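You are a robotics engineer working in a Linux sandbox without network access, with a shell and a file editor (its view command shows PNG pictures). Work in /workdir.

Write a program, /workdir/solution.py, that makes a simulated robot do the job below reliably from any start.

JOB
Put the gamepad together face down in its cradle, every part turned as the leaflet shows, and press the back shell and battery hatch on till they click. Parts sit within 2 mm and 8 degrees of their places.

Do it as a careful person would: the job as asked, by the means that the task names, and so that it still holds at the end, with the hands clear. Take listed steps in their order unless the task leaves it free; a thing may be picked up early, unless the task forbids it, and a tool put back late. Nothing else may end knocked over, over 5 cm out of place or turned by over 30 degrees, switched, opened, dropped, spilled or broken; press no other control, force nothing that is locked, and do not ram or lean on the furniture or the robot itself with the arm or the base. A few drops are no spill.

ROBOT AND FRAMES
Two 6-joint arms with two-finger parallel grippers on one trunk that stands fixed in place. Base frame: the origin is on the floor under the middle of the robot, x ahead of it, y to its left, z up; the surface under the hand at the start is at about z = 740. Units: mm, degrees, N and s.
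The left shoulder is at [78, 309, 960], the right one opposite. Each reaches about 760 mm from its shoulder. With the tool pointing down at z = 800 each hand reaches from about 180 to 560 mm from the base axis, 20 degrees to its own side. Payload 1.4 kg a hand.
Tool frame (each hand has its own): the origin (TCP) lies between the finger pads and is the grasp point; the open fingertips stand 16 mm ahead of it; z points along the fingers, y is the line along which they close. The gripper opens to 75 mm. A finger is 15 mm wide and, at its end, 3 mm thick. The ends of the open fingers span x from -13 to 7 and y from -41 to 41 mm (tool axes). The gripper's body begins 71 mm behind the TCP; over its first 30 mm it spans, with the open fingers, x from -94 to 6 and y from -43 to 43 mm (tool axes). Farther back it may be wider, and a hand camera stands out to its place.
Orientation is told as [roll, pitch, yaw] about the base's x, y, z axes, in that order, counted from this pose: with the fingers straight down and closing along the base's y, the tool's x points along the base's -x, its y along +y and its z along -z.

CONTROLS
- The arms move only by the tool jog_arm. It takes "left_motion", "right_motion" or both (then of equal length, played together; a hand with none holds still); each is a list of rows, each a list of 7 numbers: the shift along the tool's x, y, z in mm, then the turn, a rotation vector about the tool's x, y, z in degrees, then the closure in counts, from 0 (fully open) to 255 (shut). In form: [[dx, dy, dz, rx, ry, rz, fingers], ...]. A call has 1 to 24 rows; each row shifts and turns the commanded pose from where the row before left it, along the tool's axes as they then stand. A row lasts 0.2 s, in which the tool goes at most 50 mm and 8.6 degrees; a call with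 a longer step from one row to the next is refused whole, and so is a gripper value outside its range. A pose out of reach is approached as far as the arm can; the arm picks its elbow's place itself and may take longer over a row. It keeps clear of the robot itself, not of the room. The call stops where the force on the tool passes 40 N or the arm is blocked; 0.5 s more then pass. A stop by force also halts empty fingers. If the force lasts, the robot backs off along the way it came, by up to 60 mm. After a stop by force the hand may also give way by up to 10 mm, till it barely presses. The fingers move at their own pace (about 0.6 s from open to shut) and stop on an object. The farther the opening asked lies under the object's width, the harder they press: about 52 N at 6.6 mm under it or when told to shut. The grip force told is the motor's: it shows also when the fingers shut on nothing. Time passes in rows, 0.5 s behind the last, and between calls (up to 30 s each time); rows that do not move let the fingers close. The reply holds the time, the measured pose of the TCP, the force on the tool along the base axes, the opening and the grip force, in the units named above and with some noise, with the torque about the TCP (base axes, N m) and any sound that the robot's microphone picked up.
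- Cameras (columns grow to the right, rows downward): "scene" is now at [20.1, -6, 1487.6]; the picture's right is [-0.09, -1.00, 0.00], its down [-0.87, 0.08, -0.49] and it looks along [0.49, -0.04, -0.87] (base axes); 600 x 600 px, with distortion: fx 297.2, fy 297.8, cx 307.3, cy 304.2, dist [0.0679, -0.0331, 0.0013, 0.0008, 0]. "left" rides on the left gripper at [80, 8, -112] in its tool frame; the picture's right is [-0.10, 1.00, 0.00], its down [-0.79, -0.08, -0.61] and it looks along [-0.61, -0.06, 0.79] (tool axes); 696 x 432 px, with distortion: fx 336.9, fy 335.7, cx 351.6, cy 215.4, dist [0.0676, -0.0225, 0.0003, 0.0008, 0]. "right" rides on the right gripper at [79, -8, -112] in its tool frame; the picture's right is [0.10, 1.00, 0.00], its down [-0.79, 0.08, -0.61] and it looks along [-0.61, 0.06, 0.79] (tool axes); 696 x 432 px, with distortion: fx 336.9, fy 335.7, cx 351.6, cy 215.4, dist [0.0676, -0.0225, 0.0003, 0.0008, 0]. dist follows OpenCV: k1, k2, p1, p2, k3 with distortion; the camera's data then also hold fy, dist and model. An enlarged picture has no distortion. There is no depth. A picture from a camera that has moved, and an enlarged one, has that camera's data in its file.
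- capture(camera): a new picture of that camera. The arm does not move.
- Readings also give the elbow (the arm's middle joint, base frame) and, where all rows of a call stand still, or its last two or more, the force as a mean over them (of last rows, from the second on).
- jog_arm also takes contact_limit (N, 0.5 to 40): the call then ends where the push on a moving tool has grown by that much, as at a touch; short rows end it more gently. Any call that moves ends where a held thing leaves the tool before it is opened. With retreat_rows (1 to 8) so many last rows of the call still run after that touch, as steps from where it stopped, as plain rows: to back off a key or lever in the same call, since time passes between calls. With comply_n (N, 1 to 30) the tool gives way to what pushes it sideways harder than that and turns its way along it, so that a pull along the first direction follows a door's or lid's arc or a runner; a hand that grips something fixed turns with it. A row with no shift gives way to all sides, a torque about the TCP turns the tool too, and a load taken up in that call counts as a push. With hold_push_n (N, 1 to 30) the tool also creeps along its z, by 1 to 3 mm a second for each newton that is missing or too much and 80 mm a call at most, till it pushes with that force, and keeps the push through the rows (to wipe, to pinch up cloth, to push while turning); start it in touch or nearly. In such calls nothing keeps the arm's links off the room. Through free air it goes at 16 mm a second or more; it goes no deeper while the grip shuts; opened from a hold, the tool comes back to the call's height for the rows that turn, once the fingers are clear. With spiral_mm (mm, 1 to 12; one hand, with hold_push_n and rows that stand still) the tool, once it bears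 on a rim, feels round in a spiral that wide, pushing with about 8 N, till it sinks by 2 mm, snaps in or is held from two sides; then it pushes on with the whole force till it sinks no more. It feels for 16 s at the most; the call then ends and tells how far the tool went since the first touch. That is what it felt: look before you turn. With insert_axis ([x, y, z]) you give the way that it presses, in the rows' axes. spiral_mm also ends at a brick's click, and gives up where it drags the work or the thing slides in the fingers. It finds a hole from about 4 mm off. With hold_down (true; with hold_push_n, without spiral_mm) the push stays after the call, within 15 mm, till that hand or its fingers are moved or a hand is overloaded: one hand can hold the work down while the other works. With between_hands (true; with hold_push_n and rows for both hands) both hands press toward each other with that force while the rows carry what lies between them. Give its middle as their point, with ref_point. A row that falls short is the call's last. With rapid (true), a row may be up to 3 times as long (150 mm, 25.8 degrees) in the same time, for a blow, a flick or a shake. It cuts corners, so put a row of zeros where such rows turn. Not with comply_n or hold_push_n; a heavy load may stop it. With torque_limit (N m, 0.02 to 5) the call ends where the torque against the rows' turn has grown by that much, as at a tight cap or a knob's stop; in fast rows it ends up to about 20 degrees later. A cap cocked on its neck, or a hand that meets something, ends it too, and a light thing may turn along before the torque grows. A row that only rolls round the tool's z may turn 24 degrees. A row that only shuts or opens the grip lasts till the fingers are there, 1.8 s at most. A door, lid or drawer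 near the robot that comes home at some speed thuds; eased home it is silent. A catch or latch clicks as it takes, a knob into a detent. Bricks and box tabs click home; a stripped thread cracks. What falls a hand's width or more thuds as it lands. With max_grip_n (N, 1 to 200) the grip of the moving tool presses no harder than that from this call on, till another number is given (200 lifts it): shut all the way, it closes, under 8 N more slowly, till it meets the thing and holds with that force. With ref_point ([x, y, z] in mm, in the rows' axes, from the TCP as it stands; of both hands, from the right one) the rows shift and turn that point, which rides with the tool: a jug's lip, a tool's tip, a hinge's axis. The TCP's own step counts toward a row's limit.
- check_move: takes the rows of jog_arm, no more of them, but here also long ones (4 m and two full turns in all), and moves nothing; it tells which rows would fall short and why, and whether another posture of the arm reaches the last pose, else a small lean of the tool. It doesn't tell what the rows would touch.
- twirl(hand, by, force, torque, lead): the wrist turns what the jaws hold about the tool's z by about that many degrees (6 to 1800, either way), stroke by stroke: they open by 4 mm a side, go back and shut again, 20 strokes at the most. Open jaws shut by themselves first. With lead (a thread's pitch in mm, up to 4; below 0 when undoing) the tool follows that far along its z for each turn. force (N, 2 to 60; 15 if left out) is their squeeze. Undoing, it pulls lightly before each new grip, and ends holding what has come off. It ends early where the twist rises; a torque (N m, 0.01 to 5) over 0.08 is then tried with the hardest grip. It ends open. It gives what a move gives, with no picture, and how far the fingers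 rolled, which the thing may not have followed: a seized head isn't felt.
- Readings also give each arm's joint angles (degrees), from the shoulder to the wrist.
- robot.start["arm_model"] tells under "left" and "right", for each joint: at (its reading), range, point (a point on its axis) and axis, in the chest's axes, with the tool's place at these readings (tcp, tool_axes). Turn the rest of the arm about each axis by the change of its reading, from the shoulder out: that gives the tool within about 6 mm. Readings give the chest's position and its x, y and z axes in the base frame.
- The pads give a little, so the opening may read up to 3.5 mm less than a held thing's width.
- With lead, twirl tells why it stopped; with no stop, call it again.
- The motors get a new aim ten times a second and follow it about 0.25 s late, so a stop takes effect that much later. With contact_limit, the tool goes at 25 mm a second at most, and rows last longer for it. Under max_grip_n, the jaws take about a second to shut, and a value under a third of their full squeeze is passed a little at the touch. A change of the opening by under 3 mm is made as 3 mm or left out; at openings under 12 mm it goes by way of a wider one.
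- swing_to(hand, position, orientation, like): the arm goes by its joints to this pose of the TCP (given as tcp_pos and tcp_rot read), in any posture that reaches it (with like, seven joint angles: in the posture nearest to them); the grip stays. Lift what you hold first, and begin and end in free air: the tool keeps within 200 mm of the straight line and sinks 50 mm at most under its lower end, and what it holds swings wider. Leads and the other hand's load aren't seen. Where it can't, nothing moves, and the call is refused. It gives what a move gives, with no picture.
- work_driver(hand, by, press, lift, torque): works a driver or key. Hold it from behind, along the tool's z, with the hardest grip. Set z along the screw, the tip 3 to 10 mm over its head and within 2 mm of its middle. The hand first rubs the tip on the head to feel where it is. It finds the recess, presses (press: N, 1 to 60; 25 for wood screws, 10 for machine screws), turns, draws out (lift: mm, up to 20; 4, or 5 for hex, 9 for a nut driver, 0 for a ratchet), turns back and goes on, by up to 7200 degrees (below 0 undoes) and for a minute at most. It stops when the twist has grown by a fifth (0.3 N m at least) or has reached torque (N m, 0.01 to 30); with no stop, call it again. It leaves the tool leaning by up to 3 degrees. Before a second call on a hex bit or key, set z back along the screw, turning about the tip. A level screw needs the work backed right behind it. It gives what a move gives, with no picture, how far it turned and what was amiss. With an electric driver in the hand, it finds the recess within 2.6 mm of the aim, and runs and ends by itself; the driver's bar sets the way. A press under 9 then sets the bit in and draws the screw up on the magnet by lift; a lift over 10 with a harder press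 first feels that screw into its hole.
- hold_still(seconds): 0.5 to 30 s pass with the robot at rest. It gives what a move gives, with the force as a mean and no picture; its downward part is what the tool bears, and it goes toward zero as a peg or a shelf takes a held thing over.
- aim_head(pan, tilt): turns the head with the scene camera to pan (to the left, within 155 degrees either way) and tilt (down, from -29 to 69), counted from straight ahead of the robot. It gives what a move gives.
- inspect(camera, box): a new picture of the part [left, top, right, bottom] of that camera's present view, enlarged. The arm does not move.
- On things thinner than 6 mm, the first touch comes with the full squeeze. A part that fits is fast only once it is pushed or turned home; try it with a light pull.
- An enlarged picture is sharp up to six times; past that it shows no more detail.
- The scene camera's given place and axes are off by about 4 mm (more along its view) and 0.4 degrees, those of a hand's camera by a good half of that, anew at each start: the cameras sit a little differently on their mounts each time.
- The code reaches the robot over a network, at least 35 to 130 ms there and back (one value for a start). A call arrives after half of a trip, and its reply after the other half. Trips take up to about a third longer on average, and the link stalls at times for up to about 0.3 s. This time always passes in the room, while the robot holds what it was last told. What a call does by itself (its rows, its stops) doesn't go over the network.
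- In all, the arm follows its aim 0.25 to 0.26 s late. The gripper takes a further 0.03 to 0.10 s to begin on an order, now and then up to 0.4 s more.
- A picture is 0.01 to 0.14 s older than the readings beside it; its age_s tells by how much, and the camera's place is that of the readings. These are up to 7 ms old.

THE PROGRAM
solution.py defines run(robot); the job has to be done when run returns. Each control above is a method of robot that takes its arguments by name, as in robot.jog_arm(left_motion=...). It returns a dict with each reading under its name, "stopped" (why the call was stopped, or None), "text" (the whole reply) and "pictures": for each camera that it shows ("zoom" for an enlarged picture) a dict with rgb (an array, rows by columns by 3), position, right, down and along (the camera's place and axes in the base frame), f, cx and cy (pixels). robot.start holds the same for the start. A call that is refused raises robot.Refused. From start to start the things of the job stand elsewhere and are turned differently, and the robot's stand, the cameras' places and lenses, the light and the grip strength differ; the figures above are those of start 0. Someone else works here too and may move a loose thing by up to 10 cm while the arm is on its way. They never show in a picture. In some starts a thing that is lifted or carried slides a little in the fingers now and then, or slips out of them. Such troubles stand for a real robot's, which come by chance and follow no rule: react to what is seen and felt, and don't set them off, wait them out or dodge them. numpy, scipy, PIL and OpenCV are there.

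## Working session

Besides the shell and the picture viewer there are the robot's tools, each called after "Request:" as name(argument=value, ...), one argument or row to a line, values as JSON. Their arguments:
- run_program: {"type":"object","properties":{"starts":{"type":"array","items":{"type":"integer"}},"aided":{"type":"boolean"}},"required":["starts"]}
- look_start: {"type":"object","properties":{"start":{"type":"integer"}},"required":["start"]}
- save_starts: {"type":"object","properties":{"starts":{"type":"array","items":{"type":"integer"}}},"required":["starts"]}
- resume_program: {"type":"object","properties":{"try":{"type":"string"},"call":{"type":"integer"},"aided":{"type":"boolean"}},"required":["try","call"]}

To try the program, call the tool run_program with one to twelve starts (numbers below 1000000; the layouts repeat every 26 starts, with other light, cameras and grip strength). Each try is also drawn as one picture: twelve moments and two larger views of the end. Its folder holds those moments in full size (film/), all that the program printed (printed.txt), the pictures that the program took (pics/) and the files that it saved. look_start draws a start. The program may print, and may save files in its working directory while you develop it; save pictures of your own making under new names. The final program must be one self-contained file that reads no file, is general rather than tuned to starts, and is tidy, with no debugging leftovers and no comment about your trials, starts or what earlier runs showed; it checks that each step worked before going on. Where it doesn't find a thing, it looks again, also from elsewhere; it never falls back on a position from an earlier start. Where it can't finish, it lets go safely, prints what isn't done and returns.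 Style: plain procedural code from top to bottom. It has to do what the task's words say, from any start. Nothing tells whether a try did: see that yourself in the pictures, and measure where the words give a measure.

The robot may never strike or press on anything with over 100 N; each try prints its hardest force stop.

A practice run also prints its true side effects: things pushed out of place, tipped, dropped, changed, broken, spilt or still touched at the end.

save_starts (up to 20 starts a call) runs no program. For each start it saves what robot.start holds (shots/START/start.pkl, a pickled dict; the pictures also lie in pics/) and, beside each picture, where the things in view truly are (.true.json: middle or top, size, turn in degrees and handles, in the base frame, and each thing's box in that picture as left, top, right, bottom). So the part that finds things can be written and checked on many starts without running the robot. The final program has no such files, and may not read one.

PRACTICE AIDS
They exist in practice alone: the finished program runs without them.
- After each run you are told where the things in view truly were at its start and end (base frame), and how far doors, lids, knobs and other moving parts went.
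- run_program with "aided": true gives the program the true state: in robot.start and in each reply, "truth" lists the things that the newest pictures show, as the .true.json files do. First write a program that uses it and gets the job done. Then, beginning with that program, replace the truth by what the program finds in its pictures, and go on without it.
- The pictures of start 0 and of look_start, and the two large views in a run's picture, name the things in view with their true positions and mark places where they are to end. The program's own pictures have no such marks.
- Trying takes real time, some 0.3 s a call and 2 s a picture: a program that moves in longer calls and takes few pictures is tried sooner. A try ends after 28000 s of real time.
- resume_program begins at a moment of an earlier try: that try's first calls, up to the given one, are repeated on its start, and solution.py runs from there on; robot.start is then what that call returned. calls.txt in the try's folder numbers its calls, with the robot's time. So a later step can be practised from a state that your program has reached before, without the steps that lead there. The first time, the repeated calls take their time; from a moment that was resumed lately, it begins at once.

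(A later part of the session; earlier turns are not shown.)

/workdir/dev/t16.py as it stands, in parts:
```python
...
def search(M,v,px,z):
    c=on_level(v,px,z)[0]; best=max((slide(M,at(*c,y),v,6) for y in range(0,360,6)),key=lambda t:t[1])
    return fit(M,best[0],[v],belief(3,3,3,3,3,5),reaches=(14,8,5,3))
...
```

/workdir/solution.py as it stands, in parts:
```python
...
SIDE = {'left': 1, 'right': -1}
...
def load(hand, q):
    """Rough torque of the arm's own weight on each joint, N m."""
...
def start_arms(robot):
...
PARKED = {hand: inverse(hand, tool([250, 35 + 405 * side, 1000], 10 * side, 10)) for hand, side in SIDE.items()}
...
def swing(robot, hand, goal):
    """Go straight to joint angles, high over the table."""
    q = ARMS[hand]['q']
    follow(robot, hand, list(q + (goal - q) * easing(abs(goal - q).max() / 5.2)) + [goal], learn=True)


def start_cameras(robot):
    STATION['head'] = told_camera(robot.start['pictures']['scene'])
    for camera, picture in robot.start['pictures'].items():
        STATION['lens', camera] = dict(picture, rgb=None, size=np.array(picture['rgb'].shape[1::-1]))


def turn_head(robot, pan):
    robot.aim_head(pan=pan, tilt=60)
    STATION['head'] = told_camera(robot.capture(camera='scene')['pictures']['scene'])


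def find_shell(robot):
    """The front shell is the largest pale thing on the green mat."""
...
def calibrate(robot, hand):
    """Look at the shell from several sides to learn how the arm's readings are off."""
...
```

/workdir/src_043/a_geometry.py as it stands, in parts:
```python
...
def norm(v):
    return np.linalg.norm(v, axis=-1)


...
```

```bash
cd /workdir; ls runs/043_start52 runs/043_start52/pics; cat runs/043_start52/printed.txt; cut -c1-220 runs/043_start52/calls.txt; cat dev/hook.py
```

```text
runs/043_start52:
calls.txt
film
film.png
pics
printed.txt
solution.py

runs/043_start52/pics:
000_left.json
000_left.png
000_right.json
000_right.png
000_scene.json
000_scene.png
004_zoom.json
004_zoom.png
005_zoom.json
005_zoom.png
009_zoom.json
009_zoom.png
011_zoom.json
011_zoom.png
014_zoom.json
014_zoom.png
016_zoom.json
016_zoom.png
019_zoom.json
019_zoom.png
021_zoom.json
021_zoom.png
024_zoom.json
024_zoom.png
026_zoom.json
026_zoom.png
029_zoom.json
029_zoom.png
031_zoom.json
031_zoom.png
Stopped: no such method. Not fitted: yellow button, green button, red button, purple button, menu button, menu button, white button, direction pad, shoulder button, shoulder button, large pad, large pad, small pad, motor, motor, circuit board, back shell, cell, cell, hatch.
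1 2.2 s jog_arm
2 5.2 s jog_arm
3 5.4 s inspect
4 5.5 s inspect
5 10.2 s jog_arm
6 11.6 s jog_arm
7 11.7 s inspect
8 12.7 s jog_arm
9 13.2 s inspect
10 16.9 s jog_arm
11 17.0 s inspect
12 20.8 s jog_arm
13 20.9 s inspect
14 25.0 s jog_arm
15 25.1 s inspect
16 28.2 s jog_arm
17 28.4 s inspect
18 31.5 s jog_arm
19 31.6 s inspect
20 35.8 s jog_arm
21 35.9 s inspect
22 39.4 s jog_arm
23 39.5 s inspect
24 43.2 s jog_arm
25 43.4 s inspect
26 49.6 s jog_arm
# ---- development hook
import pickle, time, traceback
np.set_printoptions(precision=2, suppress=True, linewidth=220)
LOGF = open('notes.txt', 'w'); VIEWS = []; T0 = time.time(); NOTES = []; CALLS = [0]
def plain(view):
    v = {k: view[k] for k in ('camera', 'pose', 'f', 'size', 'centre', 'q', 'lash', 'opening', 'n', 'tool', 'call') if k in view}
    return v
def fmt(v):
    if isinstance(v, np.ndarray) and v.shape == (4, 4): return fmt(np.r_[v[:3, 3], rotvec(v[:3, :3])])
    if isinstance(v, np.ndarray): return '[' + ' '.join(f'{x:.2f}'.rstrip('0').rstrip('.') for x in v.ravel()) + ']'
    if isinstance(v, (float, np.floating)): return f'{v:.2f}'
    return str(v)
def note(*words, view=None, items=(), **kw):
    names = {id(m): n for n, m in MODEL_NAMES().items()}
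    if view is not None and 'n' in view: NOTES.append((view['n'], words, [(names.get(id(m)), T) for m, T in items]))
    print(f"c{CALLS[0]}", *map(fmt, words), *([f"#{view['n']}"] if view is not None and 'n' in view else []), *[f'{k}={fmt(v)}' for k, v in kw.items()], flush=True, file=LOGF)
def MODEL_NAMES():
    out = {'shell': SHELL, 'holes': SHELL_HOLES}
    for n, k in globals().get('KINDS', {}).items(): out[n] = k['model']
    return out
_snap = snap
def snap(robot, camera, *a, **kw):
    view = _snap(robot, camera, *a, **kw); view['n'] = len(VIEWS); view['call'] = CALLS[0]
    if camera in SIDE: view['tool'] = tool_pose(camera)
    VIEWS.append(plain(view)); return view
MOVES = []
_command = command
def command(robot, hand, aims, **kw):
    q0, a0 = ARMS[hand]['q'].copy(), inverse(hand, ARMS[hand]['aim'])
    ok = _command(robot, hand, aims, **kw); r = ARMS[hand]['reply']
    MOVES.append(dict(call=CALLS[0], hand=hand, q0=q0, a0=a0, aims=np.array(aims), q=ARMS[hand]['q'].copy(), motors=ARMS[hand]['motors'].copy(), force=r[hand + '_force'], moment=r[hand + '_moment'], joints=r[hand + '_joint angles'], t=r['t'], aim=ARMS[hand]['aim'].copy(), pose=read_pose(r, hand), opening=r[hand + '_grip_width'], tag=TAG[0]))
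    return ok
TAG = ['']
class Counted:
    def __init__(self, robot): self._r = robot; self.start = robot.start; self.Refused = robot.Refused; self.truth = []; self.log = []
    def __getattr__(self, name):
        def call(**kw):
            r = getattr(self._r, name)(**kw); CALLS[0] += 1
            if 'truth' in r: self.truth.append((CALLS[0], r['truth']))
            if r.get('stopped') or 'out of reach' in r.get('text', ''): note('STOPPED', r['stopped'], [l for l in r['text'].split('\n') if not l.startswith(('left_', 'right_', 'chest', 'head', 't:')) and 'allow a turn' not in l])
            elif name != 'inspect':
                extra = [l for l in r['text'].split('\n') if not l.startswith(('left_', 'right_', 'chest', 'head', 't:')) and 'allow a turn' not in l]
                if extra: note('TEXT', extra)
            return r
        return call
def checkpoint(name):
    strip = lambda p: p and {k: v for k, v in p.items() if k != 'kind'}
    pickle.dump(dict(call=CALLS[0], arms={h: dict(a, reply=None, held=strip(a['held'])) for h, a in ARMS.items()}, loose=[strip(p) for p in LOOSE], placed=[strip(p) for p in PLACED],
                     mistaken=MISTAKEN, lost=LOST, station={k: v for k, v in STATION.items() if k not in ('floor', 'fixed', 'lowest', 'cradle area')}), open(f'ck_{name}.pkl', 'wb'))
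def restore():
    import base64
    if 'RESUME' not in globals(): return False
    d = pickle.loads(base64.b64decode(RESUME)); full = lambda p: p and dict(p, kind=KINDS[p['name']])
    for h, a in d['arms'].items(): ARMS[h] = dict(a, held=full(a['held']))
    STATION.update(d['station']); map_station(); LOOSE[:] = map(full, d['loose']); PLACED[:] = map(full, d['placed']); MISTAKEN[:] = d['mistaken']; CALLS[0] = d['call']
    LOST.update(d.get('lost', ()))
    for p in LOOSE + PLACED: p.setdefault('handled', 'width' in p); p.setdefault('misses', 0); p.setdefault('eye', STATION['head'][:3, 3])
    return True
_run = run
def run(robot):
    robot = Counted(robot)
    try: _run(robot)
    except Exception: traceback.print_exc(file=__import__('sys').stdout)
    finally:
        print('real', round(time.time() - T0), 'cpu', round(time.process_time()))
        pickle.dump(dict(moves=MOVES, views=VIEWS, notes=NOTES, truth=robot.truth, arms={h: {k: v for k, v in a.items() if k not in ('reply', 'held')} for h, a in ARMS.items()},
                         station={k: v for k, v in STATION.items() if k not in ('floor', 'fixed', 'lowest', 'cradle area')}), open('log.pkl', 'wb'))
```

View /workdir/runs/043_start52/film.png

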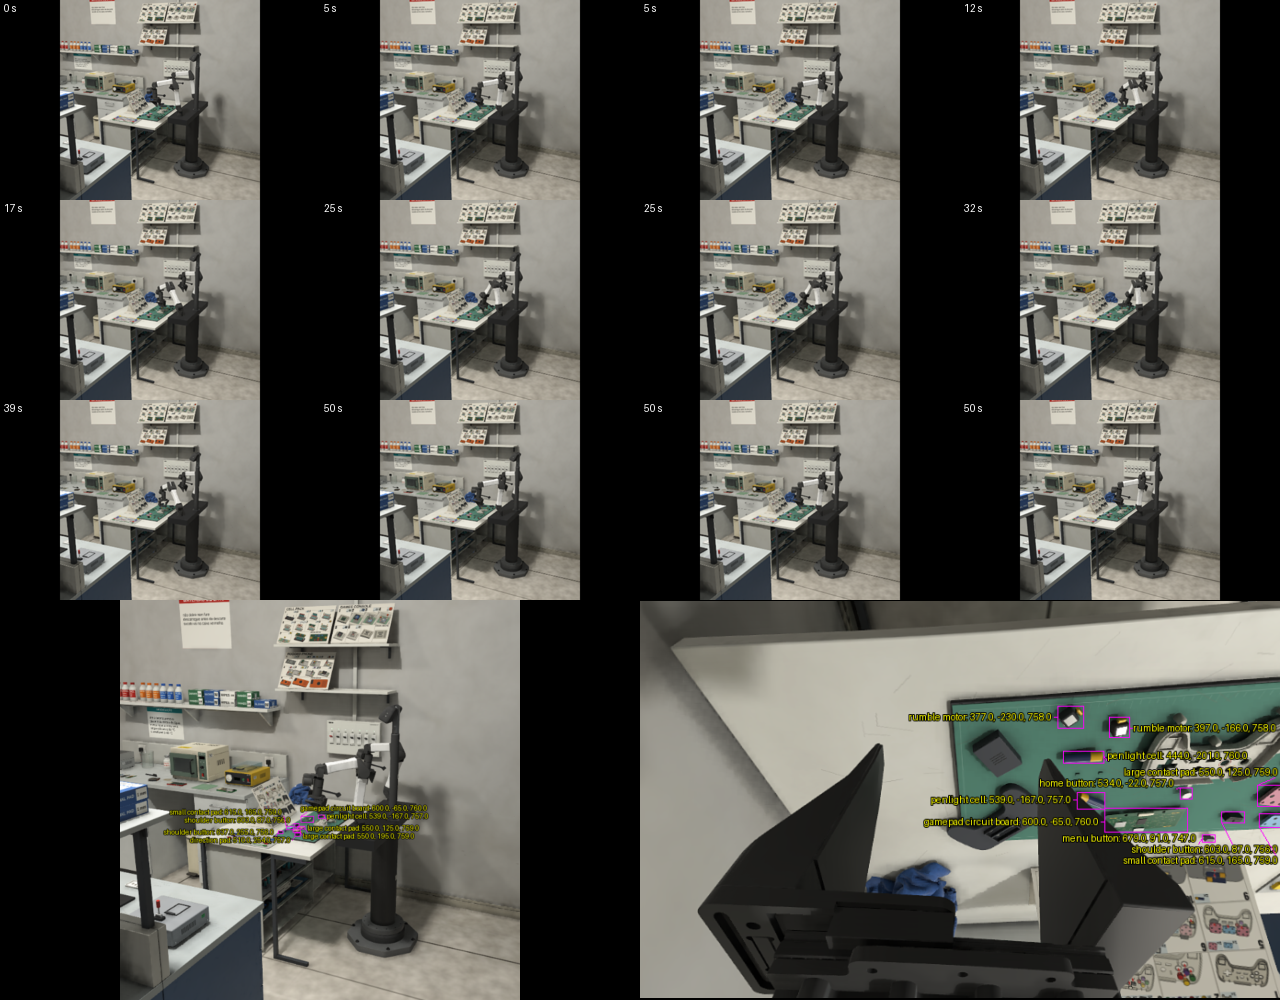

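```bash
cd /workdir; for s in 45 46 58; do wc -l runs/043_start$s/calls.txt; cat runs/043_start$s/printed.txt | head -3; done; sed -n 20,34p runs/043_start45/calls.txt; grep -l aim_head runs/*/calls.txt | head; grep -l capture runs/*/calls.txt | head -3; cat runs/*/calls.txt | awk '{print $4}' | sort | uniq -c; cat dev/r1.py; cat dev/build.sh
```

```text
823 runs/043_start45/calls.txt
936 runs/043_start46/calls.txt
765 runs/043_start58/calls.txt
20 34.0 s inspect
21 38.9 s jog_arm
22 39.0 s inspect
23 43.1 s jog_arm
24 43.2 s inspect
25 47.1 s jog_arm
26 47.1 s inspect
27 54.8 s jog_arm
28 55.7 s jog_arm
29 59.5 s jog_arm
30 60.9 s jog_arm
31 61.0 s inspect
32 62.4 s jog_arm
33 62.9 s inspect
34 66.8 s jog_arm
runs/033_start1/calls.txt
runs/003_start0/calls.txt
runs/004_start1/calls.txt
runs/004_start10/calls.txt
      1 aim_head
     44 capture
    208 check_move
      1 hold_still
  22619 inspect
  55768 jog_arm
    516 swing_to
_final = run
def run(robot):
    if not restore():
        _final(robot)
    else:
        try:
            for k, layer in enumerate(LAYERS):
                if pending(layer) or len(PLACED) == sum(map(len, LAYERS[:k + 1])):
                    fit_layer(robot, layer)
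        except Failure as why:
            print('FAILED', why)
        withdraw(robot)
    note('final', view=snap(robot, 'scene', STATION['cradle'][:3, 3], 90))
#!/bin/bash
# usage: build.sh [extra.py]  -> solution.py with development hook ; lib.py for offline use
cd /workdir
(echo "import os; os.environ['OMP_NUM_THREADS']=os.environ['OPENBLAS_NUM_THREADS']='1'"; cat src/*.py $1 dev/hook.py) > solution.py
(cat src/*.py; echo "def note(*a,**k): pass") > dev/lib.py
python3 -c "import ast;ast.parse(open('solution.py').read())"
```

```bash
cd /workdir; grep -n -B3 -A3 aim_head runs/033_start1/calls.txt; grep -n -A3 "aim_head" runs/033_start1/solution.py | cut -c1-200 | head -20
cat > dev/t52_tail.py <<'E'


class Logged:
    def __init__(self, robot):
        self._r, self.start, self.Refused, self.n = robot, robot.start, robot.Refused, 0

    def __getattr__(self, name):
        def call(**kw):
            self.n += 1
            try:
                r = getattr(self._r, name)(**kw)
            except Exception as e:
                print(self.n, name, 'RAISED', type(e), e, str(kw)[:300])
                raise
            extra = [l for l in r['text'].split('\n') if not l.startswith(('left_', 'right_', 'chest', 'head', 't:')) and 'allow a turn' not in l]
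            if self.n > 22 and name != 'inspect':
                print(self.n, name, [len(v) for v in kw.values() if isinstance(v, list)], r['stopped'], str(extra)[:200])
            return r
        return call


def run(robot):
    import traceback, sys
    robot = Logged(robot)
    start_arms(robot)
    start_cameras(robot)
    try:
        for hand in SIDE:
            swing(robot, hand, PARKED[hand])
        find_shell(robot)
        calibrate(robot, 'left')
        swing(robot, 'left', PARKED['left'])
        swing(robot, 'right', PARKED['right'] + 2)
        print('left done')
    except Exception:
        traceback.print_exc(file=sys.stdout)
    try:
        turn_head(robot, 20)
        print('head turned')
    except Exception:
        traceback.print_exc(file=sys.stdout)
E
cat dev/clean_043.py dev/t52_tail.py > solution.py
```

```text
76-76 138.3 s inspect
77-77 141.3 s jog_arm
78-78 141.4 s inspect
79:79 159.4 s aim_head
80-80 159.5 s capture
81-81 163.6 s jog_arm
82-82 163.7 s inspect
961:    robot.aim_head(pan=pan, tilt=60)
962-    STATION['head'] = told_camera(robot.capture(camera='scene')['pictures']['scene'])
963-
964-
```

Request:
run_program(
  starts=[52],
)

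```text
start 52: the program ran to its end; ended at 45 s after 26 calls; force stops 0; side effects: none; picture: runs/044_start52/film.png
truly, at the start (base frame, mm): pad button middle [373.0, 71.0, 757.0], turned -142.0 degrees; pad button middle [369.0, 248.0, 757.0], turned 126.0 degrees; pad button middle [615.0, 226.0, 757.0], turned 110.0 degrees; home button middle [534.0, -22.0, 757.0], turned 7.0 degrees; pad button middle [505.0, 213.0, 757.0], turned -84.0 degrees; large contact pad middle [550.0, 195.0, 759.0], turned -82.0 degrees; shoulder button middle [637.0, 255.0, 756.0], turned -3.0 degrees; rumble motor middle [397.0, -166.0, 758.0], turned -80.0 degrees; menu button middle [434.0, 247.0, 757.0], turned 6.0 degrees; large contact pad middle [550.0, 125.0, 759.0], turned -102.0 degrees; shoulder button middle [603.0, 87.0, 756.0], turned 79.0 degrees; rumble motor middle [377.0, -230.0, 758.0], turned -138.0 degrees; direction pad middle [510.0, 254.0, 757.0], turned 42.0 degrees; small contact pad middle [615.0, 165.0, 759.0], turned -98.0 degrees; gamepad circuit board middle [600.0, -65.0, 760.0], turned -86.0 degrees; penlight cell middle [444.0, -201.0, 760.0], turned 96.0 degrees
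truly, at the end (base frame, mm): pad button middle [373.0, 71.0, 757.0], turned -142.0 degrees; pad button middle [369.0, 248.0, 757.0], turned 126.0 degrees; home button middle [534.0, -22.0, 757.0], turned 7.0 degrees; menu button middle [679.0, 91.0, 747.0], turned 84.0 degrees; large contact pad middle [550.0, 195.0, 759.0], turned -82.0 degrees; shoulder button middle [637.0, 255.0, 756.0], turned -3.0 degrees; rumble motor middle [397.0, -166.0, 758.0], turned -80.0 degrees; menu button middle [434.0, 247.0, 757.0], turned 6.0 degrees; large contact pad middle [550.0, 125.0, 759.0], turned -102.0 degrees; shoulder button middle [603.0, 87.0, 756.0], turned 79.0 degrees; rumble motor middle [377.0, -230.0, 758.0], turned -138.0 degrees; direction pad middle [510.0, 254.0, 757.0], turned 42.0 degrees; small contact pad middle [615.0, 165.0, 759.0], turned -98.0 degrees; gamepad circuit board middle [600.0, -65.0, 760.0], turned -86.0 degrees; penlight cell middle [444.0, -201.0, 760.0], turned 96.0 degrees; penlight cell middle [539.0, -167.0, 757.0], turned -120.0 degrees
24 jog_arm [14] None []
Traceback (most recent call last):
  File "solution.py", line 2234, in run
    calibrate(robot, 'left')
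    ~~~~~~~~~^^^^^^^^^^^^^^^
  File "solution.py", line 1102, in calibrate
    raise Failure('the shell was not seen well enough to calibrate the arm')
<run_path>.Failure: the shell was not seen well enough to calibrate the arm
26 aim_head RAISED <class '__main__.Refused'> no such method {'pan': 20, 'tilt': 60}
Traceback (most recent call last):
  File "solution.py", line 2241, in run
    turn_head(robot, 20)
    ~~~~~~~~~^^^^^^^^^^^
  File "solution.py", line 982, in turn_head
    robot.aim_head(pan=pan, tilt=60)
    ~~~~~~~~~~~~~~^^^^^^^^^^^^^^^^^^
  File "solution.py", line 2214, in call
    r = getattr(self._r, name)(**kw)
Refused: no such method
```

```bash
cd /workdir; sed -n '/^def measure_mount/,$p' src/g_station.py; ls dev/*.py | tr '\n' ' '; cat dev/mm.py; python3 - <<'E'
import cv2,glob,numpy as np
fs=sorted(glob.glob('/workdir/runs/044_start52/pics/0*_zoom.png'))
ims=[cv2.resize(cv2.imread(f),(464,288)) for f in fs[:12]]
while len(ims)%3: ims.append(ims[0]*0)
cv2.imwrite('/workdir/pics/m.png',np.vstack([np.hstack(ims[i:i+3]) for i in range(0,len(ims),3)]))
print(fs)
E
```

```text
def measure_mount(robot, hand):
    """Learn how the camera sits on the hand from a picture of the fingers. Tells whether that worked."""
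    arm = ARMS[hand]
    set_fingers(robot, hand, 45, rows=3)
    view = snap(robot, hand, carry(tool_pose(hand), [0, 0, 0]), 22)
    set_fingers(robot, hand, 75)
    view.update(pose=arm['mount'], blockers=[])
    model, prior = gripper(view['opening']), belief(2.5, 2.5, 2.5, 0.2, 0.2, 0.2)
    starts = [slide(model, at(*SIGHT * farther), view, 8)[0] for farther in range(-14, 15, 2)]
    fits = [fit(model, at(*T[:3, 3]), [view], prior, reaches=(14, 8, 4, 2.5), expected=at()) for T in starts]
    T, support, _ = max(fits, key=lambda f: f[1])
    note('mount', hand, view=view, support=support, T=T)
    if support > 0.57:
        arm['mount'] = inv(T) @ arm['mount']
    return support > 0.57


def sighting(view, T, information):
    """The joint angles, the shell's pose before the camera, and the weight of that measurement."""
    spread = inv(information) + inv(belief(0.4, 0.4, 0.4, 0.1, 0.1, 0.1))
    return view['q'], inv(view['pose']) @ T, np.linalg.cholesky(inv(spread)).T


def calibrate(robot, hand):
    """Look at the shell from several sides to learn how the arm's readings are off."""
    arm, views, sightings, mounted = ARMS[hand], [], [], False
    middle = carry(STATION['cradle'], [-15, 0, 0])
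    bearing = np.degrees(np.arctan2(middle[1] - 300 * SIDE[hand], middle[0] - 60))
    for yaw, pitch, roll, range_ in ((0, 10, 0, 260), (45, 0, 0, 240), (80, 15, 0, 220), (30, 25, -20, 230),
                                     (0, 35, 0, 250), (-30, 25, 20, 230), (-80, 15, 0, 220), (-45, 0, 0, 240),
                                     (0, 20, 0, 220)):
        for ease in np.linspace(0, 1, 11):
            T = viewpoint(middle, bearing + yaw * (1 - ease), pitch + (30 - pitch) * ease, range_, 15)
            pivot = at(*middle, bearing + yaw * (1 - ease))
            T = pivot @ frame(spin(0, roll)) @ inv(pivot) @ T
            if leeway(joints_for(hand, T)) > 6:
                break
        else:
            continue
        swing(robot, hand, exact_joints(hand, T))
        mounted = mounted or measure_mount(robot, hand)
        view = snap(robot, hand, carry(STATION['cradle'], level(OUTLINE, 5)), 25 if len(sightings) < 2 else 5)
        T, support, information = locate_shell(view, STATION['cradle'], (12, 7, 4)[min(len(sightings), 2)])
        note('calibration', hand, view=view, items=[(SHELL, T)], support=support, off=offset(T, STATION['cradle']))
        views.append(view)
        if support > 0.4:
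            sightings.append(sighting(view, T, information))
            solve_correction(hand, sightings)
    sightings = []
    for view in views:
        T = corrected(hand, view['q'], arm['correction'])
        view.update(pose=T @ arm['mount'], blockers=[(gripper(view['opening']), T)])
        T, support, information = locate_shell(view, STATION['cradle'], 2)
        note('again', hand, view=view, support=support, off=offset(T, STATION['cradle']))
        if support > 0.45:
            sightings.append(sighting(view, T, information))
    if len(sightings) < 5 or not mounted:
        raise Failure('the shell was not seen well enough to calibrate the arm')
    solve_correction(hand, sightings)
    note('calibrated', hand, correction=arm['correction'])
    balance(views[0])


dev/an1.py dev/an10.py dev/an11.py dev/an12.py dev/an13.py dev/an14.py dev/an15.py dev/an16.py dev/an17.py dev/an18.py dev/an19.py dev/an2.py dev/an20.py dev/an21.py dev/an22.py dev/an23.py dev/an24.py dev/an3.py dev/an4.py dev/an5.py dev/an6.py dev/an8.py dev/an9.py dev/ba1.py dev/ba2.py dev/ba3.py dev/base0.py dev/bf.py dev/bl.py dev/bund.py dev/bundle.py dev/cal1.py dev/cal2.py dev/cal3.py dev/cal4.py dev/cal5.py dev/ck.py dev/clean_043.py dev/drift.py dev/drift2.py dev/drift3.py dev/e33.py dev/e34.py dev/e35.py dev/e36.py dev/e37.py dev/e38.py dev/e39.py dev/e40.py dev/e41.py dev/e42.py dev/ed.py dev/ev.py dev/fin.py dev/final.py dev/hook.py dev/inhole.py dev/ins.py dev/j1.py dev/j2.py dev/j3.py dev/j4.py dev/j5.py dev/j6.py dev/j7.py dev/k1.py dev/kin0.py dev/lib.py dev/lib_old.py dev/mm.py dev/mo.py dev/mont.py dev/mot.py dev/mt.py dev/mt2.py dev/mv.py dev/off.py dev/pa.py dev/parts.py dev/parts2.py dev/parts3.py dev/picks.py dev/plot.py dev/pr1.py dev/pr2.py dev/pr3.py dev/pr4.py dev/r1.py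 dev/r10.py dev/r2.py dev/r3.py dev/r4.py dev/r5.py dev/r6.py dev/r7.py dev/r8.py dev/r9.py dev/resid.py dev/resid2.py dev/resid3.py dev/t.py dev/t1.py dev/t12.py dev/t13.py dev/t14.py dev/t15.py dev/t16.py dev/t17.py dev/t18.py dev/t19.py dev/t20.py dev/t21.py dev/t22.py dev/t23.py dev/t24.py dev/t25.py dev/t26.py dev/t27.py dev/t52_tail.py dev/t8.py dev/t9.py dev/tc.py dev/tm2.py dev/tp.py dev/tp2.py dev/tp3.py dev/ts.py dev/ts2.py dev/tx.py dev/u1.py dev/u2.py dev/u3.py dev/u4.py dev/u5.py dev/util.py dev/vis.py dev/x1.py from off import *
# usage: mm.py cols scale run:ids run:ids ... (id with r suffix = raw)
ims=[];labs=[]
for a in sys.argv[3:]:
    run,ids=a.split(':'); L=Log(run if '_' in run else run.replace('.','_start'))
    for i in ids.split(','):
        raw=i.endswith('r'); i=i.rstrip('r')
        for n in range(int(i.split('-')[0]),int(i.split('-')[-1])+1):
            ims.append(draw(L[n],[] if raw else L.items(n))); labs.append(f"{run[-2:]}:{n}")
H=max(i.shape[0] for i in ims); W=max(i.shape[1] for i in ims)
mont([cv2.copyMakeBorder(i,0,H-i.shape[0],0,W-i.shape[1],0) for i in ims],int(sys.argv[1]),sc=float(sys.argv[2]),labels=labs)
['/workdir/runs/044_start52/pics/004_zoom.png', '/workdir/runs/044_start52/pics/005_zoom.png', '/workdir/runs/044_start52/pics/009_zoom.png', '/workdir/runs/044_start52/pics/011_zoom.png', '/workdir/runs/044_start52/pics/014_zoom.png', '/workdir/runs/044_start52/pics/016_zoom.png', '/workdir/runs/044_start52/pics/019_zoom.png', '/workdir/runs/044_start52/pics/021_zoom.png', '/workdir/runs/044_start52/pics/024_zoom.png', '/workdir/runs/044_start52/pics/026_zoom.png', '/workdir/runs/044_start52/pics/029_zoom.png', '/workdir/runs/044_start52/pics/031_zoom.png']
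```

View /workdir/pics/m.png

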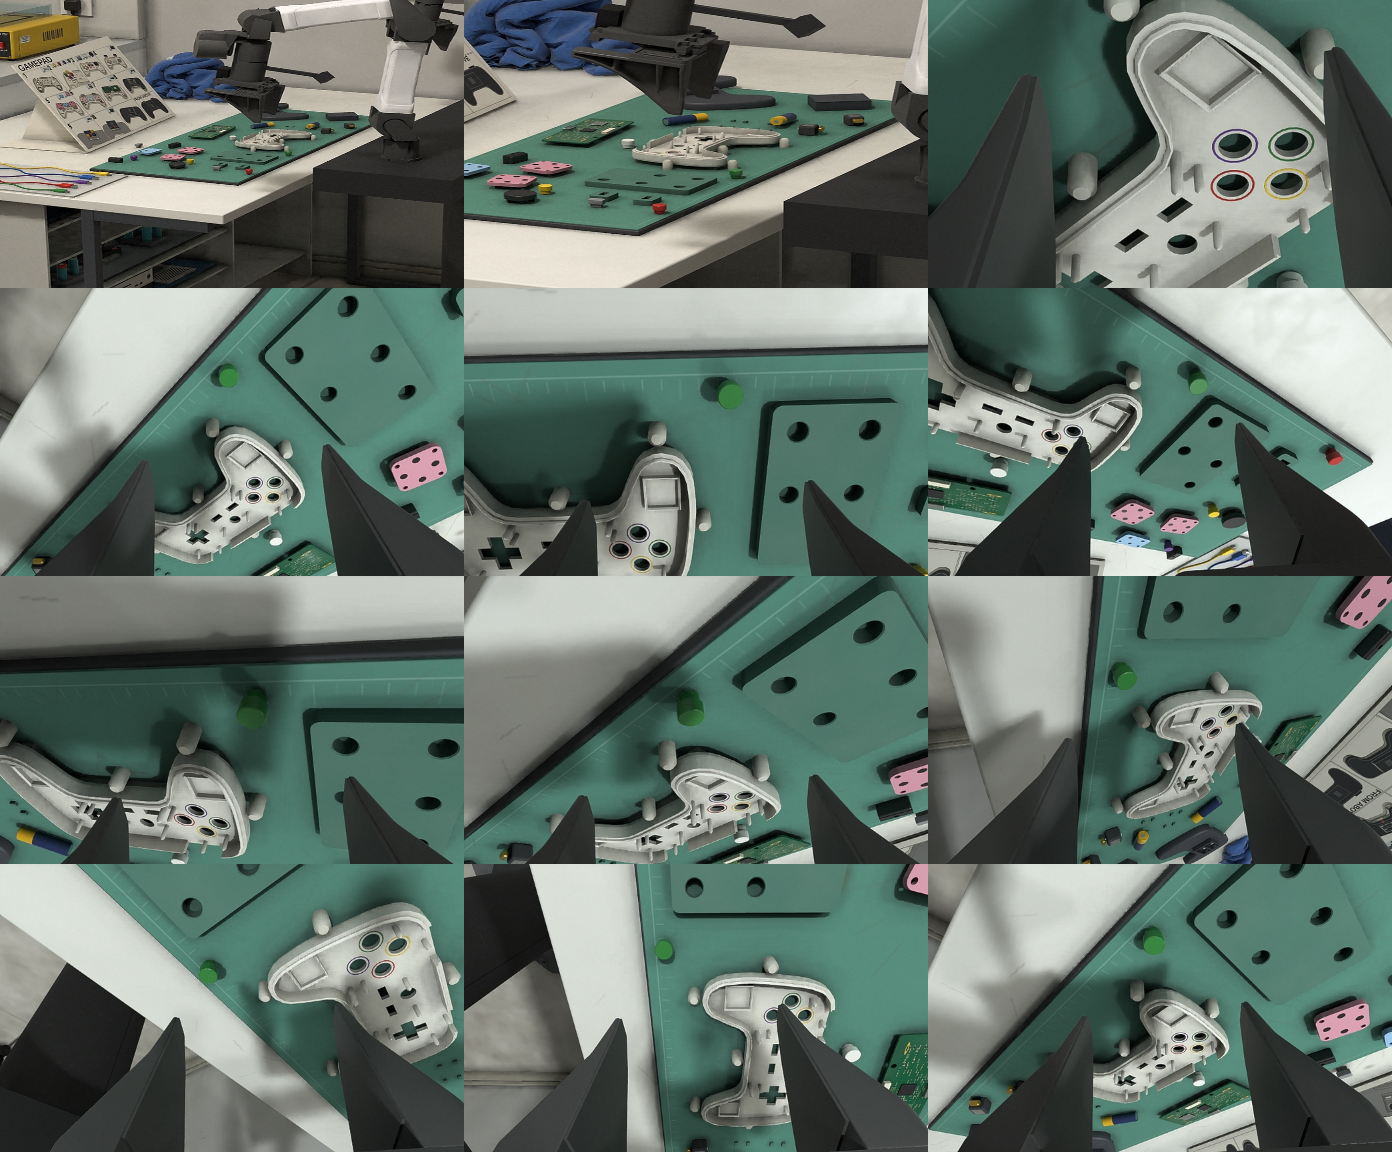

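```bash
cd /workdir; cp dev/clean_043.py solution.py; cat runs/044_start52/pics/000_scene.json; echo; cat runs/044_start52/pics/000_left.json; echo; python3 - <<'E'
import json,glob,re,numpy as np
seen={}
for f in sorted(glob.glob('runs/*/pics/000_scene.json'))+sorted(glob.glob('shots/*/pics/*scene.json')):
    m=re.search(r'start(\d+)|shots/(\d+)',f); s=int(m.group(1) or m.group(2))
    d=json.load(open(f))
    seen.setdefault(s,d)
for s in sorted(seen):
    d=seen[s]; print(s,np.round(d['position']),np.round(d['along'],2),round(d['f']),d.get('size') or d.get('width'), end=' | ')
E
ls shots | tr '\n' ' '
```

```text
{"position": [-1048.7, 3180.2, 1907.4], "right": [-0.9093, -0.4162, 0.0], "down": [-0.1166, 0.2548, -0.9599], "along": [0.3995, -0.8729, -0.2802], "f": 809.7, "cx": 307.3, "cy": 304.2, "fy": 811.3, "dist": [0.0679, -0.0331, 0.0013, 0.0008, 0], "model": "radial", "age_s": 0.05}
{"position": [203.0, 440.8, 1112.6], "right": [0.0887, 0.996, 0.0048], "down": [0.7978, -0.0739, 0.5984], "along": [0.5964, -0.0492, -0.8011], "f": 336.9, "cx": 351.6, "cy": 215.4, "fy": 335.7, "dist": [0.0676, -0.0225, 0.0003, 0.0008, 0], "model": "radial", "age_s": 0.039}
0 [  20.   -6. 1488.] [ 0.49 -0.04 -0.87] 297 None | 1 [  21.   -9. 1489.] [ 0.5  -0.07 -0.86] 303 None | 2 [1.800e+01 1.000e+00 1.486e+03] [ 0.46  0.01 -0.89] 279 None | 3 [  26.   -9. 1494.] [ 0.56 -0.07 -0.83] 316 None | 4 [  19.   -9. 1487.] [ 0.47 -0.07 -0.88] 304 None | 5 [  18.   12. 1486.] [ 0.46  0.08 -0.88] 296 None | 6 [  22.   -4. 1490.] [ 0.51 -0.03 -0.86] 280 None | 7 [  26.  -14. 1496.] [ 0.57 -0.11 -0.81] 297 None | 8 [  18.    9. 1486.] [ 0.45  0.07 -0.89] 282 None | 9 [  22.   14. 1490.] [ 0.51  0.1  -0.85] 301 None | 10 [  23.   -7. 1490.] [ 0.52 -0.06 -0.85] 281 None | 11 [  28.   -8. 1497.] [ 0.6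  -0.07 -0.8 ] 279 None | 12 [  27.    5. 1495.] [ 0.58  0.04 -0.81] 280 None | 13 [  20.  -10. 1488.] [ 0.48 -0.08 -0.87] 280 None | 14 [  21.  -17. 1490.] [ 0.51 -0.13 -0.85] 282 None | 15 [  26.    6. 1493.] [ 0.56  0.04 -0.83] 279 None | 16 [  28.   11. 1497.] [ 0.59  0.08 -0.8 ] 282 None | 17 [  20.    3. 1487.] [ 0.48  0.02 -0.88] 283 None | 18 [  21.  -12. 1489.] [ 0.5  -0.09 -0.86] 301 None | 19 [  24.  -15. 1494.] [ 0.55 -0.12 -0.83] 298 None | 20 [  23.   -4. 1490.] [ 0.52 -0.03 -0.85] 296 None | 21 [  23.   15. 1492.] [ 0.53  0.11 -0.84] 293 None | 22 [  12.   -3. 1480.] [ 0.38 -0.02 -0.93] 278 None | 23 [  28.    5. 1496.] [ 0.59  0.04 -0.81] 286 None | 24 [  28.  -19. 1499.] [ 0.6  -0.15 -0.78] 279 None | 25 [  33.   15. 1505.] [ 0.66  0.13 -0.74] 283 None | 26 [  16.    0. 1483.] [ 0.43  0.   -0.9 ] 280 None | 27 [2.900e+01 1.000e+00 1.498e+03] [ 0.61  0.01 -0.79] 280 None | 28 [1.500e+01 1.000e+00 1.483e+03] [ 0.42  0.01 -0.91] 303 None | 29 [  21.  -11. 1489.] [ 0.5  -0.08 -0.86] 280 None | 30 [  30.  -12. 1500.] [ 0.62 -0.1  -0.78] 278 None | 31 [  20.    7. 1487.] [ 0.48  0.05 -0.87] 313 None | 32 [  19.   -3. 1486.] [ 0.47 -0.02 -0.88] 301 None | 33 [  17.   -5. 1485.] [ 0.45 -0.04 -0.89] 279 None | 34 [  19.    8. 1486.] [ 0.47  0.06 -0.88] 315 None | 35 [  33.   14. 1504.] [ 0.66  0.12 -0.74] 284 None | 36 [  14.   -7. 1482.] [ 0.4  -0.05 -0.91] 280 None | 37 [  28.    2. 1496.] [ 0.59  0.01 -0.81] 298 None | 38 [  22.   -0. 1490.] [ 0.51 -0.   -0.86] 282 None | 39 [  25.  -18. 1495.] [ 0.56 -0.14 -0.81] 279 None | 40 [  24.  -16. 1493.] [ 0.54 -0.12 -0.83] 284 None | 41 [  34.    7. 1504.] [ 0.67  0.06 -0.74] 279 None | 42 [  28.    8. 1497.] [ 0.6   0.06 -0.8 ] 279 None | 43 [  20.    6. 1486.] [ 0.47  0.05 -0.88] 279 None | 44 [  24.   -8. 1492.]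 [ 0.54 -0.06 -0.84] 303 None | 45 [  19.  -11. 1487.] [ 0.48 -0.08 -0.88] 307 None | 46 [  27.    4. 1495.] [ 0.58  0.03 -0.81] 279 None | 47 [  10.    3. 1479.] [ 0.36  0.02 -0.93] 311 None | 48 [  34.   -0. 1504.] [ 0.67 -0.   -0.75] 279 None | 49 [  35.   -4. 1506.] [ 0.68 -0.04 -0.73] 279 None | 50 [  26.  -11. 1494.] [ 0.56 -0.09 -0.82] 278 None | 51 [  19.   12. 1488.] [ 0.48  0.09 -0.87] 279 None | 52 [-1049.  3180.  1907.] [ 0.4  -0.87 -0.28] 810 None | 53 [  27.   -8. 1495.] [ 0.58 -0.06 -0.82] 298 None | 54 [  16.    3. 1484.] [ 0.44  0.02 -0.9 ] 280 None | 55 [  21.  -18. 1491.] [ 0.51 -0.13 -0.85] 280 None | 56 [  26.   -8. 1494.] [ 0.57 -0.07 -0.82] 281 None | 57 [  18.   14. 1486.] [ 0.46  0.1  -0.88] 279 None | 58 [ 2.100e+01 -1.000e+00  1.488e+03] [ 0.49 -0.01 -0.87] 279 None | 59 [  14.  -13. 1483.] [ 0.42 -0.09 -0.91] 280 None | 76 [  18.  -10. 1486.] [ 0.46 -0.07 -0.89] 281 None | 0 1 10 11 12 2 3 4 5 6 7 8 9 
```

View /workdir/runs/044_start52/pics/000_scene.png

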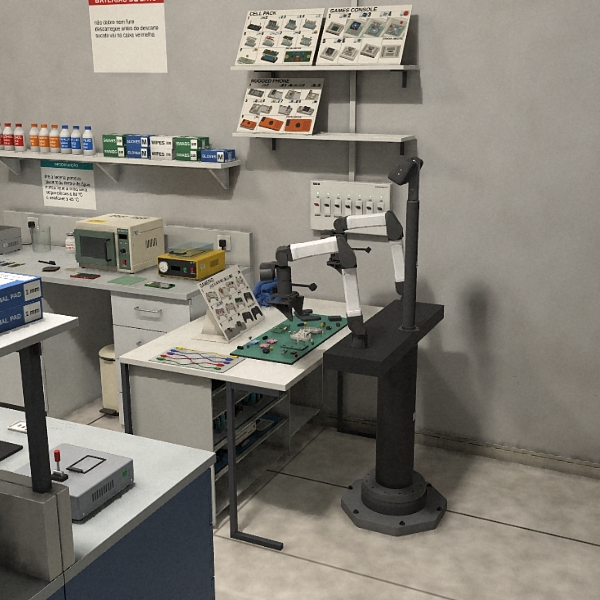

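Request:
save_starts(
  starts=[1000,1001,1002,1003,1004,1005,1006,1007,1008,1009,1010,1011,1012,1013,1014,1015,1016,1017,1018,1019],
)

```text
shots/1000: start.pkl, pics/000_scene.true.json, pics/000_right.true.json, pics/000_left.true.json
shots/1001: start.pkl, pics/000_scene.true.json, pics/000_right.true.json, pics/000_left.true.json
shots/1002: start.pkl, pics/000_scene.true.json, pics/000_right.true.json, pics/000_left.true.json
shots/1003: start.pkl, pics/000_scene.true.json, pics/000_right.true.json, pics/000_left.true.json
shots/1004: start.pkl, pics/000_scene.true.json, pics/000_right.true.json, pics/000_left.true.json
shots/1005: start.pkl, pics/000_scene.true.json, pics/000_right.true.json, pics/000_left.true.json
shots/1006: start.pkl, pics/000_scene.true.json, pics/000_right.true.json, pics/000_left.true.json
shots/1007: start.pkl, pics/000_scene.true.json, pics/000_right.true.json, pics/000_left.true.json
shots/1008: start.pkl, pics/000_scene.true.json, pics/000_right.true.json, pics/000_left.true.json
shots/1009: start.pkl, pics/000_scene.true.json, pics/000_right.true.json, pics/000_left.true.json
shots/1010: start.pkl, pics/000_scene.true.json, pics/000_right.true.json, pics/000_left.true.json
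shots/1011: start.pkl, pics/000_scene.true.json, pics/000_right.true.json, pics/000_left.true.json
shots/1012: start.pkl, pics/000_scene.true.json, pics/000_right.true.json, pics/000_left.true.json
shots/1013: start.pkl, pics/000_scene.true.json, pics/000_right.true.json, pics/000_left.true.json
shots/1014: start.pkl, pics/000_scene.true.json, pics/000_right.true.json, pics/000_left.true.json
shots/1015: start.pkl, pics/000_scene.true.json, pics/000_right.true.json, pics/000_left.true.json
shots/1016: start.pkl, pics/000_scene.true.json, pics/000_right.true.json, pics/000_left.true.json
shots/1017: start.pkl, pics/000_scene.true.json, pics/000_right.true.json, pics/000_left.true.json
shots/1018: start.pkl, pics/000_scene.true.json, pics/000_right.true.json, pics/000_left.true.json
shots/1019: start.pkl, pics/000_scene.true.json, pics/000_right.true.json, pics/000_left.true.json
```

```bash
cd /workdir; cat > dev/cams.py <<'E'
import json,glob,re,numpy as np,pickle
n=0;odd=[]
for f in sorted(glob.glob('/workdir/shots/*/pics/*scene.json'),key=lambda f:int(f.split('/')[3])):
    s=int(f.split('/')[3]); d=json.load(open(f)); n+=1
    if np.linalg.norm(np.array(d['position'])-[20,0,1490])>60: print(s,s%26,np.round(d['position']),np.round(d['along'],2),round(d['f']))
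print(n,'starts')
E
python3 dev/cams.py
```

```text
33 starts
```

Request:
save_starts(
  starts=[1020,1021,1022,1023,1024,1025,1026,1027,1028,1029,1030,1031,1032,1033,1034,1035,1036,1037,1038,1039],
)

```text
shots/1020: start.pkl, pics/000_scene.true.json, pics/000_right.true.json, pics/000_left.true.json
shots/1021: start.pkl, pics/000_scene.true.json, pics/000_right.true.json, pics/000_left.true.json
shots/1022: start.pkl, pics/000_scene.true.json, pics/000_right.true.json, pics/000_left.true.json
shots/1023: start.pkl, pics/000_scene.true.json, pics/000_right.true.json, pics/000_left.true.json
shots/1024: start.pkl, pics/000_scene.true.json, pics/000_right.true.json, pics/000_left.true.json
shots/1025: start.pkl, pics/000_scene.true.json, pics/000_right.true.json, pics/000_left.true.json
shots/1026: start.pkl, pics/000_scene.true.json, pics/000_right.true.json, pics/000_left.true.json
shots/1027: start.pkl, pics/000_scene.true.json, pics/000_right.true.json, pics/000_left.true.json
shots/1028: start.pkl, pics/000_scene.true.json, pics/000_right.true.json, pics/000_left.true.json
shots/1029: start.pkl, pics/000_scene.true.json, pics/000_right.true.json, pics/000_left.true.json
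shots/1030: start.pkl, pics/000_scene.true.json, pics/000_right.true.json, pics/000_left.true.json
shots/1031: start.pkl, pics/000_scene.true.json, pics/000_right.true.json, pics/000_left.true.json
shots/1032: start.pkl, pics/000_scene.true.json, pics/000_right.true.json, pics/000_left.true.json
shots/1033: start.pkl, pics/000_scene.true.json, pics/000_right.true.json, pics/000_left.true.json
shots/1034: start.pkl, pics/000_scene.true.json, pics/000_right.true.json, pics/000_left.true.json
shots/1035: start.pkl, pics/000_scene.true.json, pics/000_right.true.json, pics/000_left.true.json
shots/1036: start.pkl, pics/000_scene.true.json, pics/000_right.true.json, pics/000_left.true.json
shots/1037: start.pkl, pics/000_scene.true.json, pics/000_right.true.json, pics/000_left.true.json
shots/1038: start.pkl, pics/000_scene.true.json, pics/000_right.true.json, pics/000_left.true.json
shots/1039: start.pkl, pics/000_scene.true.json, pics/000_right.true.json, pics/000_left.true.json
```

Request:
save_starts(
  starts=[52,1040,1066,1092,1118,1144,1170,1196,1222,1248,1274,1300,1326,1352,1378,1404,1430,1456,1482,1508],
)

```text
shots/52: start.pkl, pics/000_scene.true.json, pics/000_right.true.json, pics/000_left.true.json
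shots/1040: start.pkl, pics/000_scene.true.json, pics/000_right.true.json, pics/000_left.true.json
shots/1066: start.pkl, pics/000_scene.true.json, pics/000_right.true.json, pics/000_left.true.json
shots/1092: start.pkl, pics/000_scene.true.json, pics/000_right.true.json, pics/000_left.true.json
shots/1118: start.pkl, pics/000_scene.true.json, pics/000_right.true.json, pics/000_left.true.json
shots/1144: start.pkl, pics/000_scene.true.json, pics/000_right.true.json, pics/000_left.true.json
shots/1170: start.pkl, pics/000_scene.true.json, pics/000_right.true.json, pics/000_left.true.json
shots/1196: start.pkl, pics/000_scene.true.json, pics/000_right.true.json, pics/000_left.true.json
shots/1222: start.pkl, pics/000_scene.true.json, pics/000_right.true.json, pics/000_left.true.json
shots/1248: start.pkl, pics/000_scene.true.json, pics/000_right.true.json, pics/000_left.true.json
shots/1274: start.pkl, pics/000_scene.true.json, pics/000_right.true.json, pics/000_left.true.json
shots/1300: start.pkl, pics/000_scene.true.json, pics/000_right.true.json, pics/000_left.true.json
shots/1326: start.pkl, pics/000_scene.true.json, pics/000_right.true.json, pics/000_left.true.json
shots/1352: start.pkl, pics/000_scene.true.json, pics/000_right.true.json, pics/000_left.true.json
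shots/1378: start.pkl, pics/000_scene.true.json, pics/000_right.true.json, pics/000_left.true.json
shots/1404: start.pkl, pics/000_scene.true.json, pics/000_right.true.json, pics/000_left.true.json
shots/1430: start.pkl, pics/000_scene.true.json, pics/000_right.true.json, pics/000_left.true.json
shots/1456: start.pkl, pics/000_scene.true.json, pics/000_right.true.json, pics/000_left.true.json
shots/1482: start.pkl, pics/000_scene.true.json, pics/000_right.true.json, pics/000_left.true.json
shots/1508: start.pkl, pics/000_scene.true.json, pics/000_right.true.json, pics/000_left.true.json
```

```bash
cd /workdir; python3 dev/cams.py; python3 - <<'E'
import pickle
for s in (52,1040):
    d=pickle.load(open(f'/workdir/shots/{s}/start.pkl','rb'))
    print(s,[k for k in d]); print(d['text'])
E
```

```text
52 0 [-1049.  3180.  1907.] [ 0.4  -0.87 -0.28] 810
73 starts
52 ['stopped', 'text', 't', 'left_tcp_pos', 'left_tcp_rot', 'left_force', 'left_moment', 'left_grip_width', 'left_grip_force', 'left_joint angles', 'left_elbow', 'right_tcp_pos', 'right_tcp_rot', 'right_force', 'right_moment', 'right_grip_width', 'right_grip_force', 'right_joint angles', 'right_elbow', 'chest position', 'chest axes', 'pictures', 'arm_model']
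t: 0.0
left_tcp_pos: [280.9, 434.1, 998.7]
left_tcp_rot: [0.4, 0.9, 0.5]
left_force: [-0.1, 0.4, 0.1]
left_moment: [-0.01, 0.01, -0.01]
left_grip_width: 75.1
left_grip_force: 0.1
left_joint angles: [-26.5, 6.1, 0.0, 94.1, 80.4, 90.8, -26.0]
left_elbow: [102.9, 321.0, 1223.1]
right_tcp_pos: [320.1, -229.9, 1007.2]
right_tcp_rot: [0.6, 0.2, 0.3]
right_force: [-0.3, -0.9, 0.8]
right_moment: [0.02, -0.02, -0.01]
right_grip_width: 75.1
right_grip_force: 0.2
right_joint angles: [12.7, 9.1, 0.0, 88.6, 82.4, 89.4, 12.4]
right_elbow: [120.0, -285.8, 1221.0]
chest position: [0.2, 0.1, 960.0]
chest axes: [[1.0, 0.0, 0.0], [0.0, 1.0, 0.0], [0.0, 0.0, 1.0]]
1040 ['stopped', 'text', 't', 'left_tcp_pos', 'left_tcp_rot', 'left_force', 'left_moment', 'left_grip_width', 'left_grip_force', 'left_joint angles', 'left_elbow', 'right_tcp_pos', 'right_tcp_rot', 'right_force', 'right_moment', 'right_grip_width', 'right_grip_force', 'right_joint angles', 'right_elbow', 'chest position', 'chest axes', 'head pan, tilt', 'pictures', 'arm_model']
t: 0.0
left_tcp_pos: [281.2, 435.3, 966.3]
left_tcp_rot: [0.2, 1.2, 0.5]
left_force: [0.5, -0.3, -0.4]
left_moment: [0.04, -0.03, 0.01]
left_grip_width: 74.9
left_grip_force: 0.1
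left_joint angles: [-26.7, 6.6, 0.0, 100.9, 73.5, 90.7, -26.2]
left_elbow: [105.0, 323.1, 1222.0]
right_tcp_pos: [345.3, -258.6, 969.1]
right_tcp_rot: [-0.7, 0.0, 0.3]
right_force: [0.0, -1.2, 0.6]
right_moment: [0.01, 0.02, 0.04]
right_grip_width: 74.9
right_grip_force: 0.1
right_joint angles: [7.6, 13.2, 0.0, 92.3, 74.6, 90.7, 7.2]
right_elbow: [140.0, -289.1, 1217.1]
chest position: [-0.2, 0.1, 959.9]
chest axes: [[1.0, 0.0, 0.0], [0.0, 1.0, 0.0], [0.0, 0.0, 1.0]]
head pan, tilt: [-3.6, 66.8]
```

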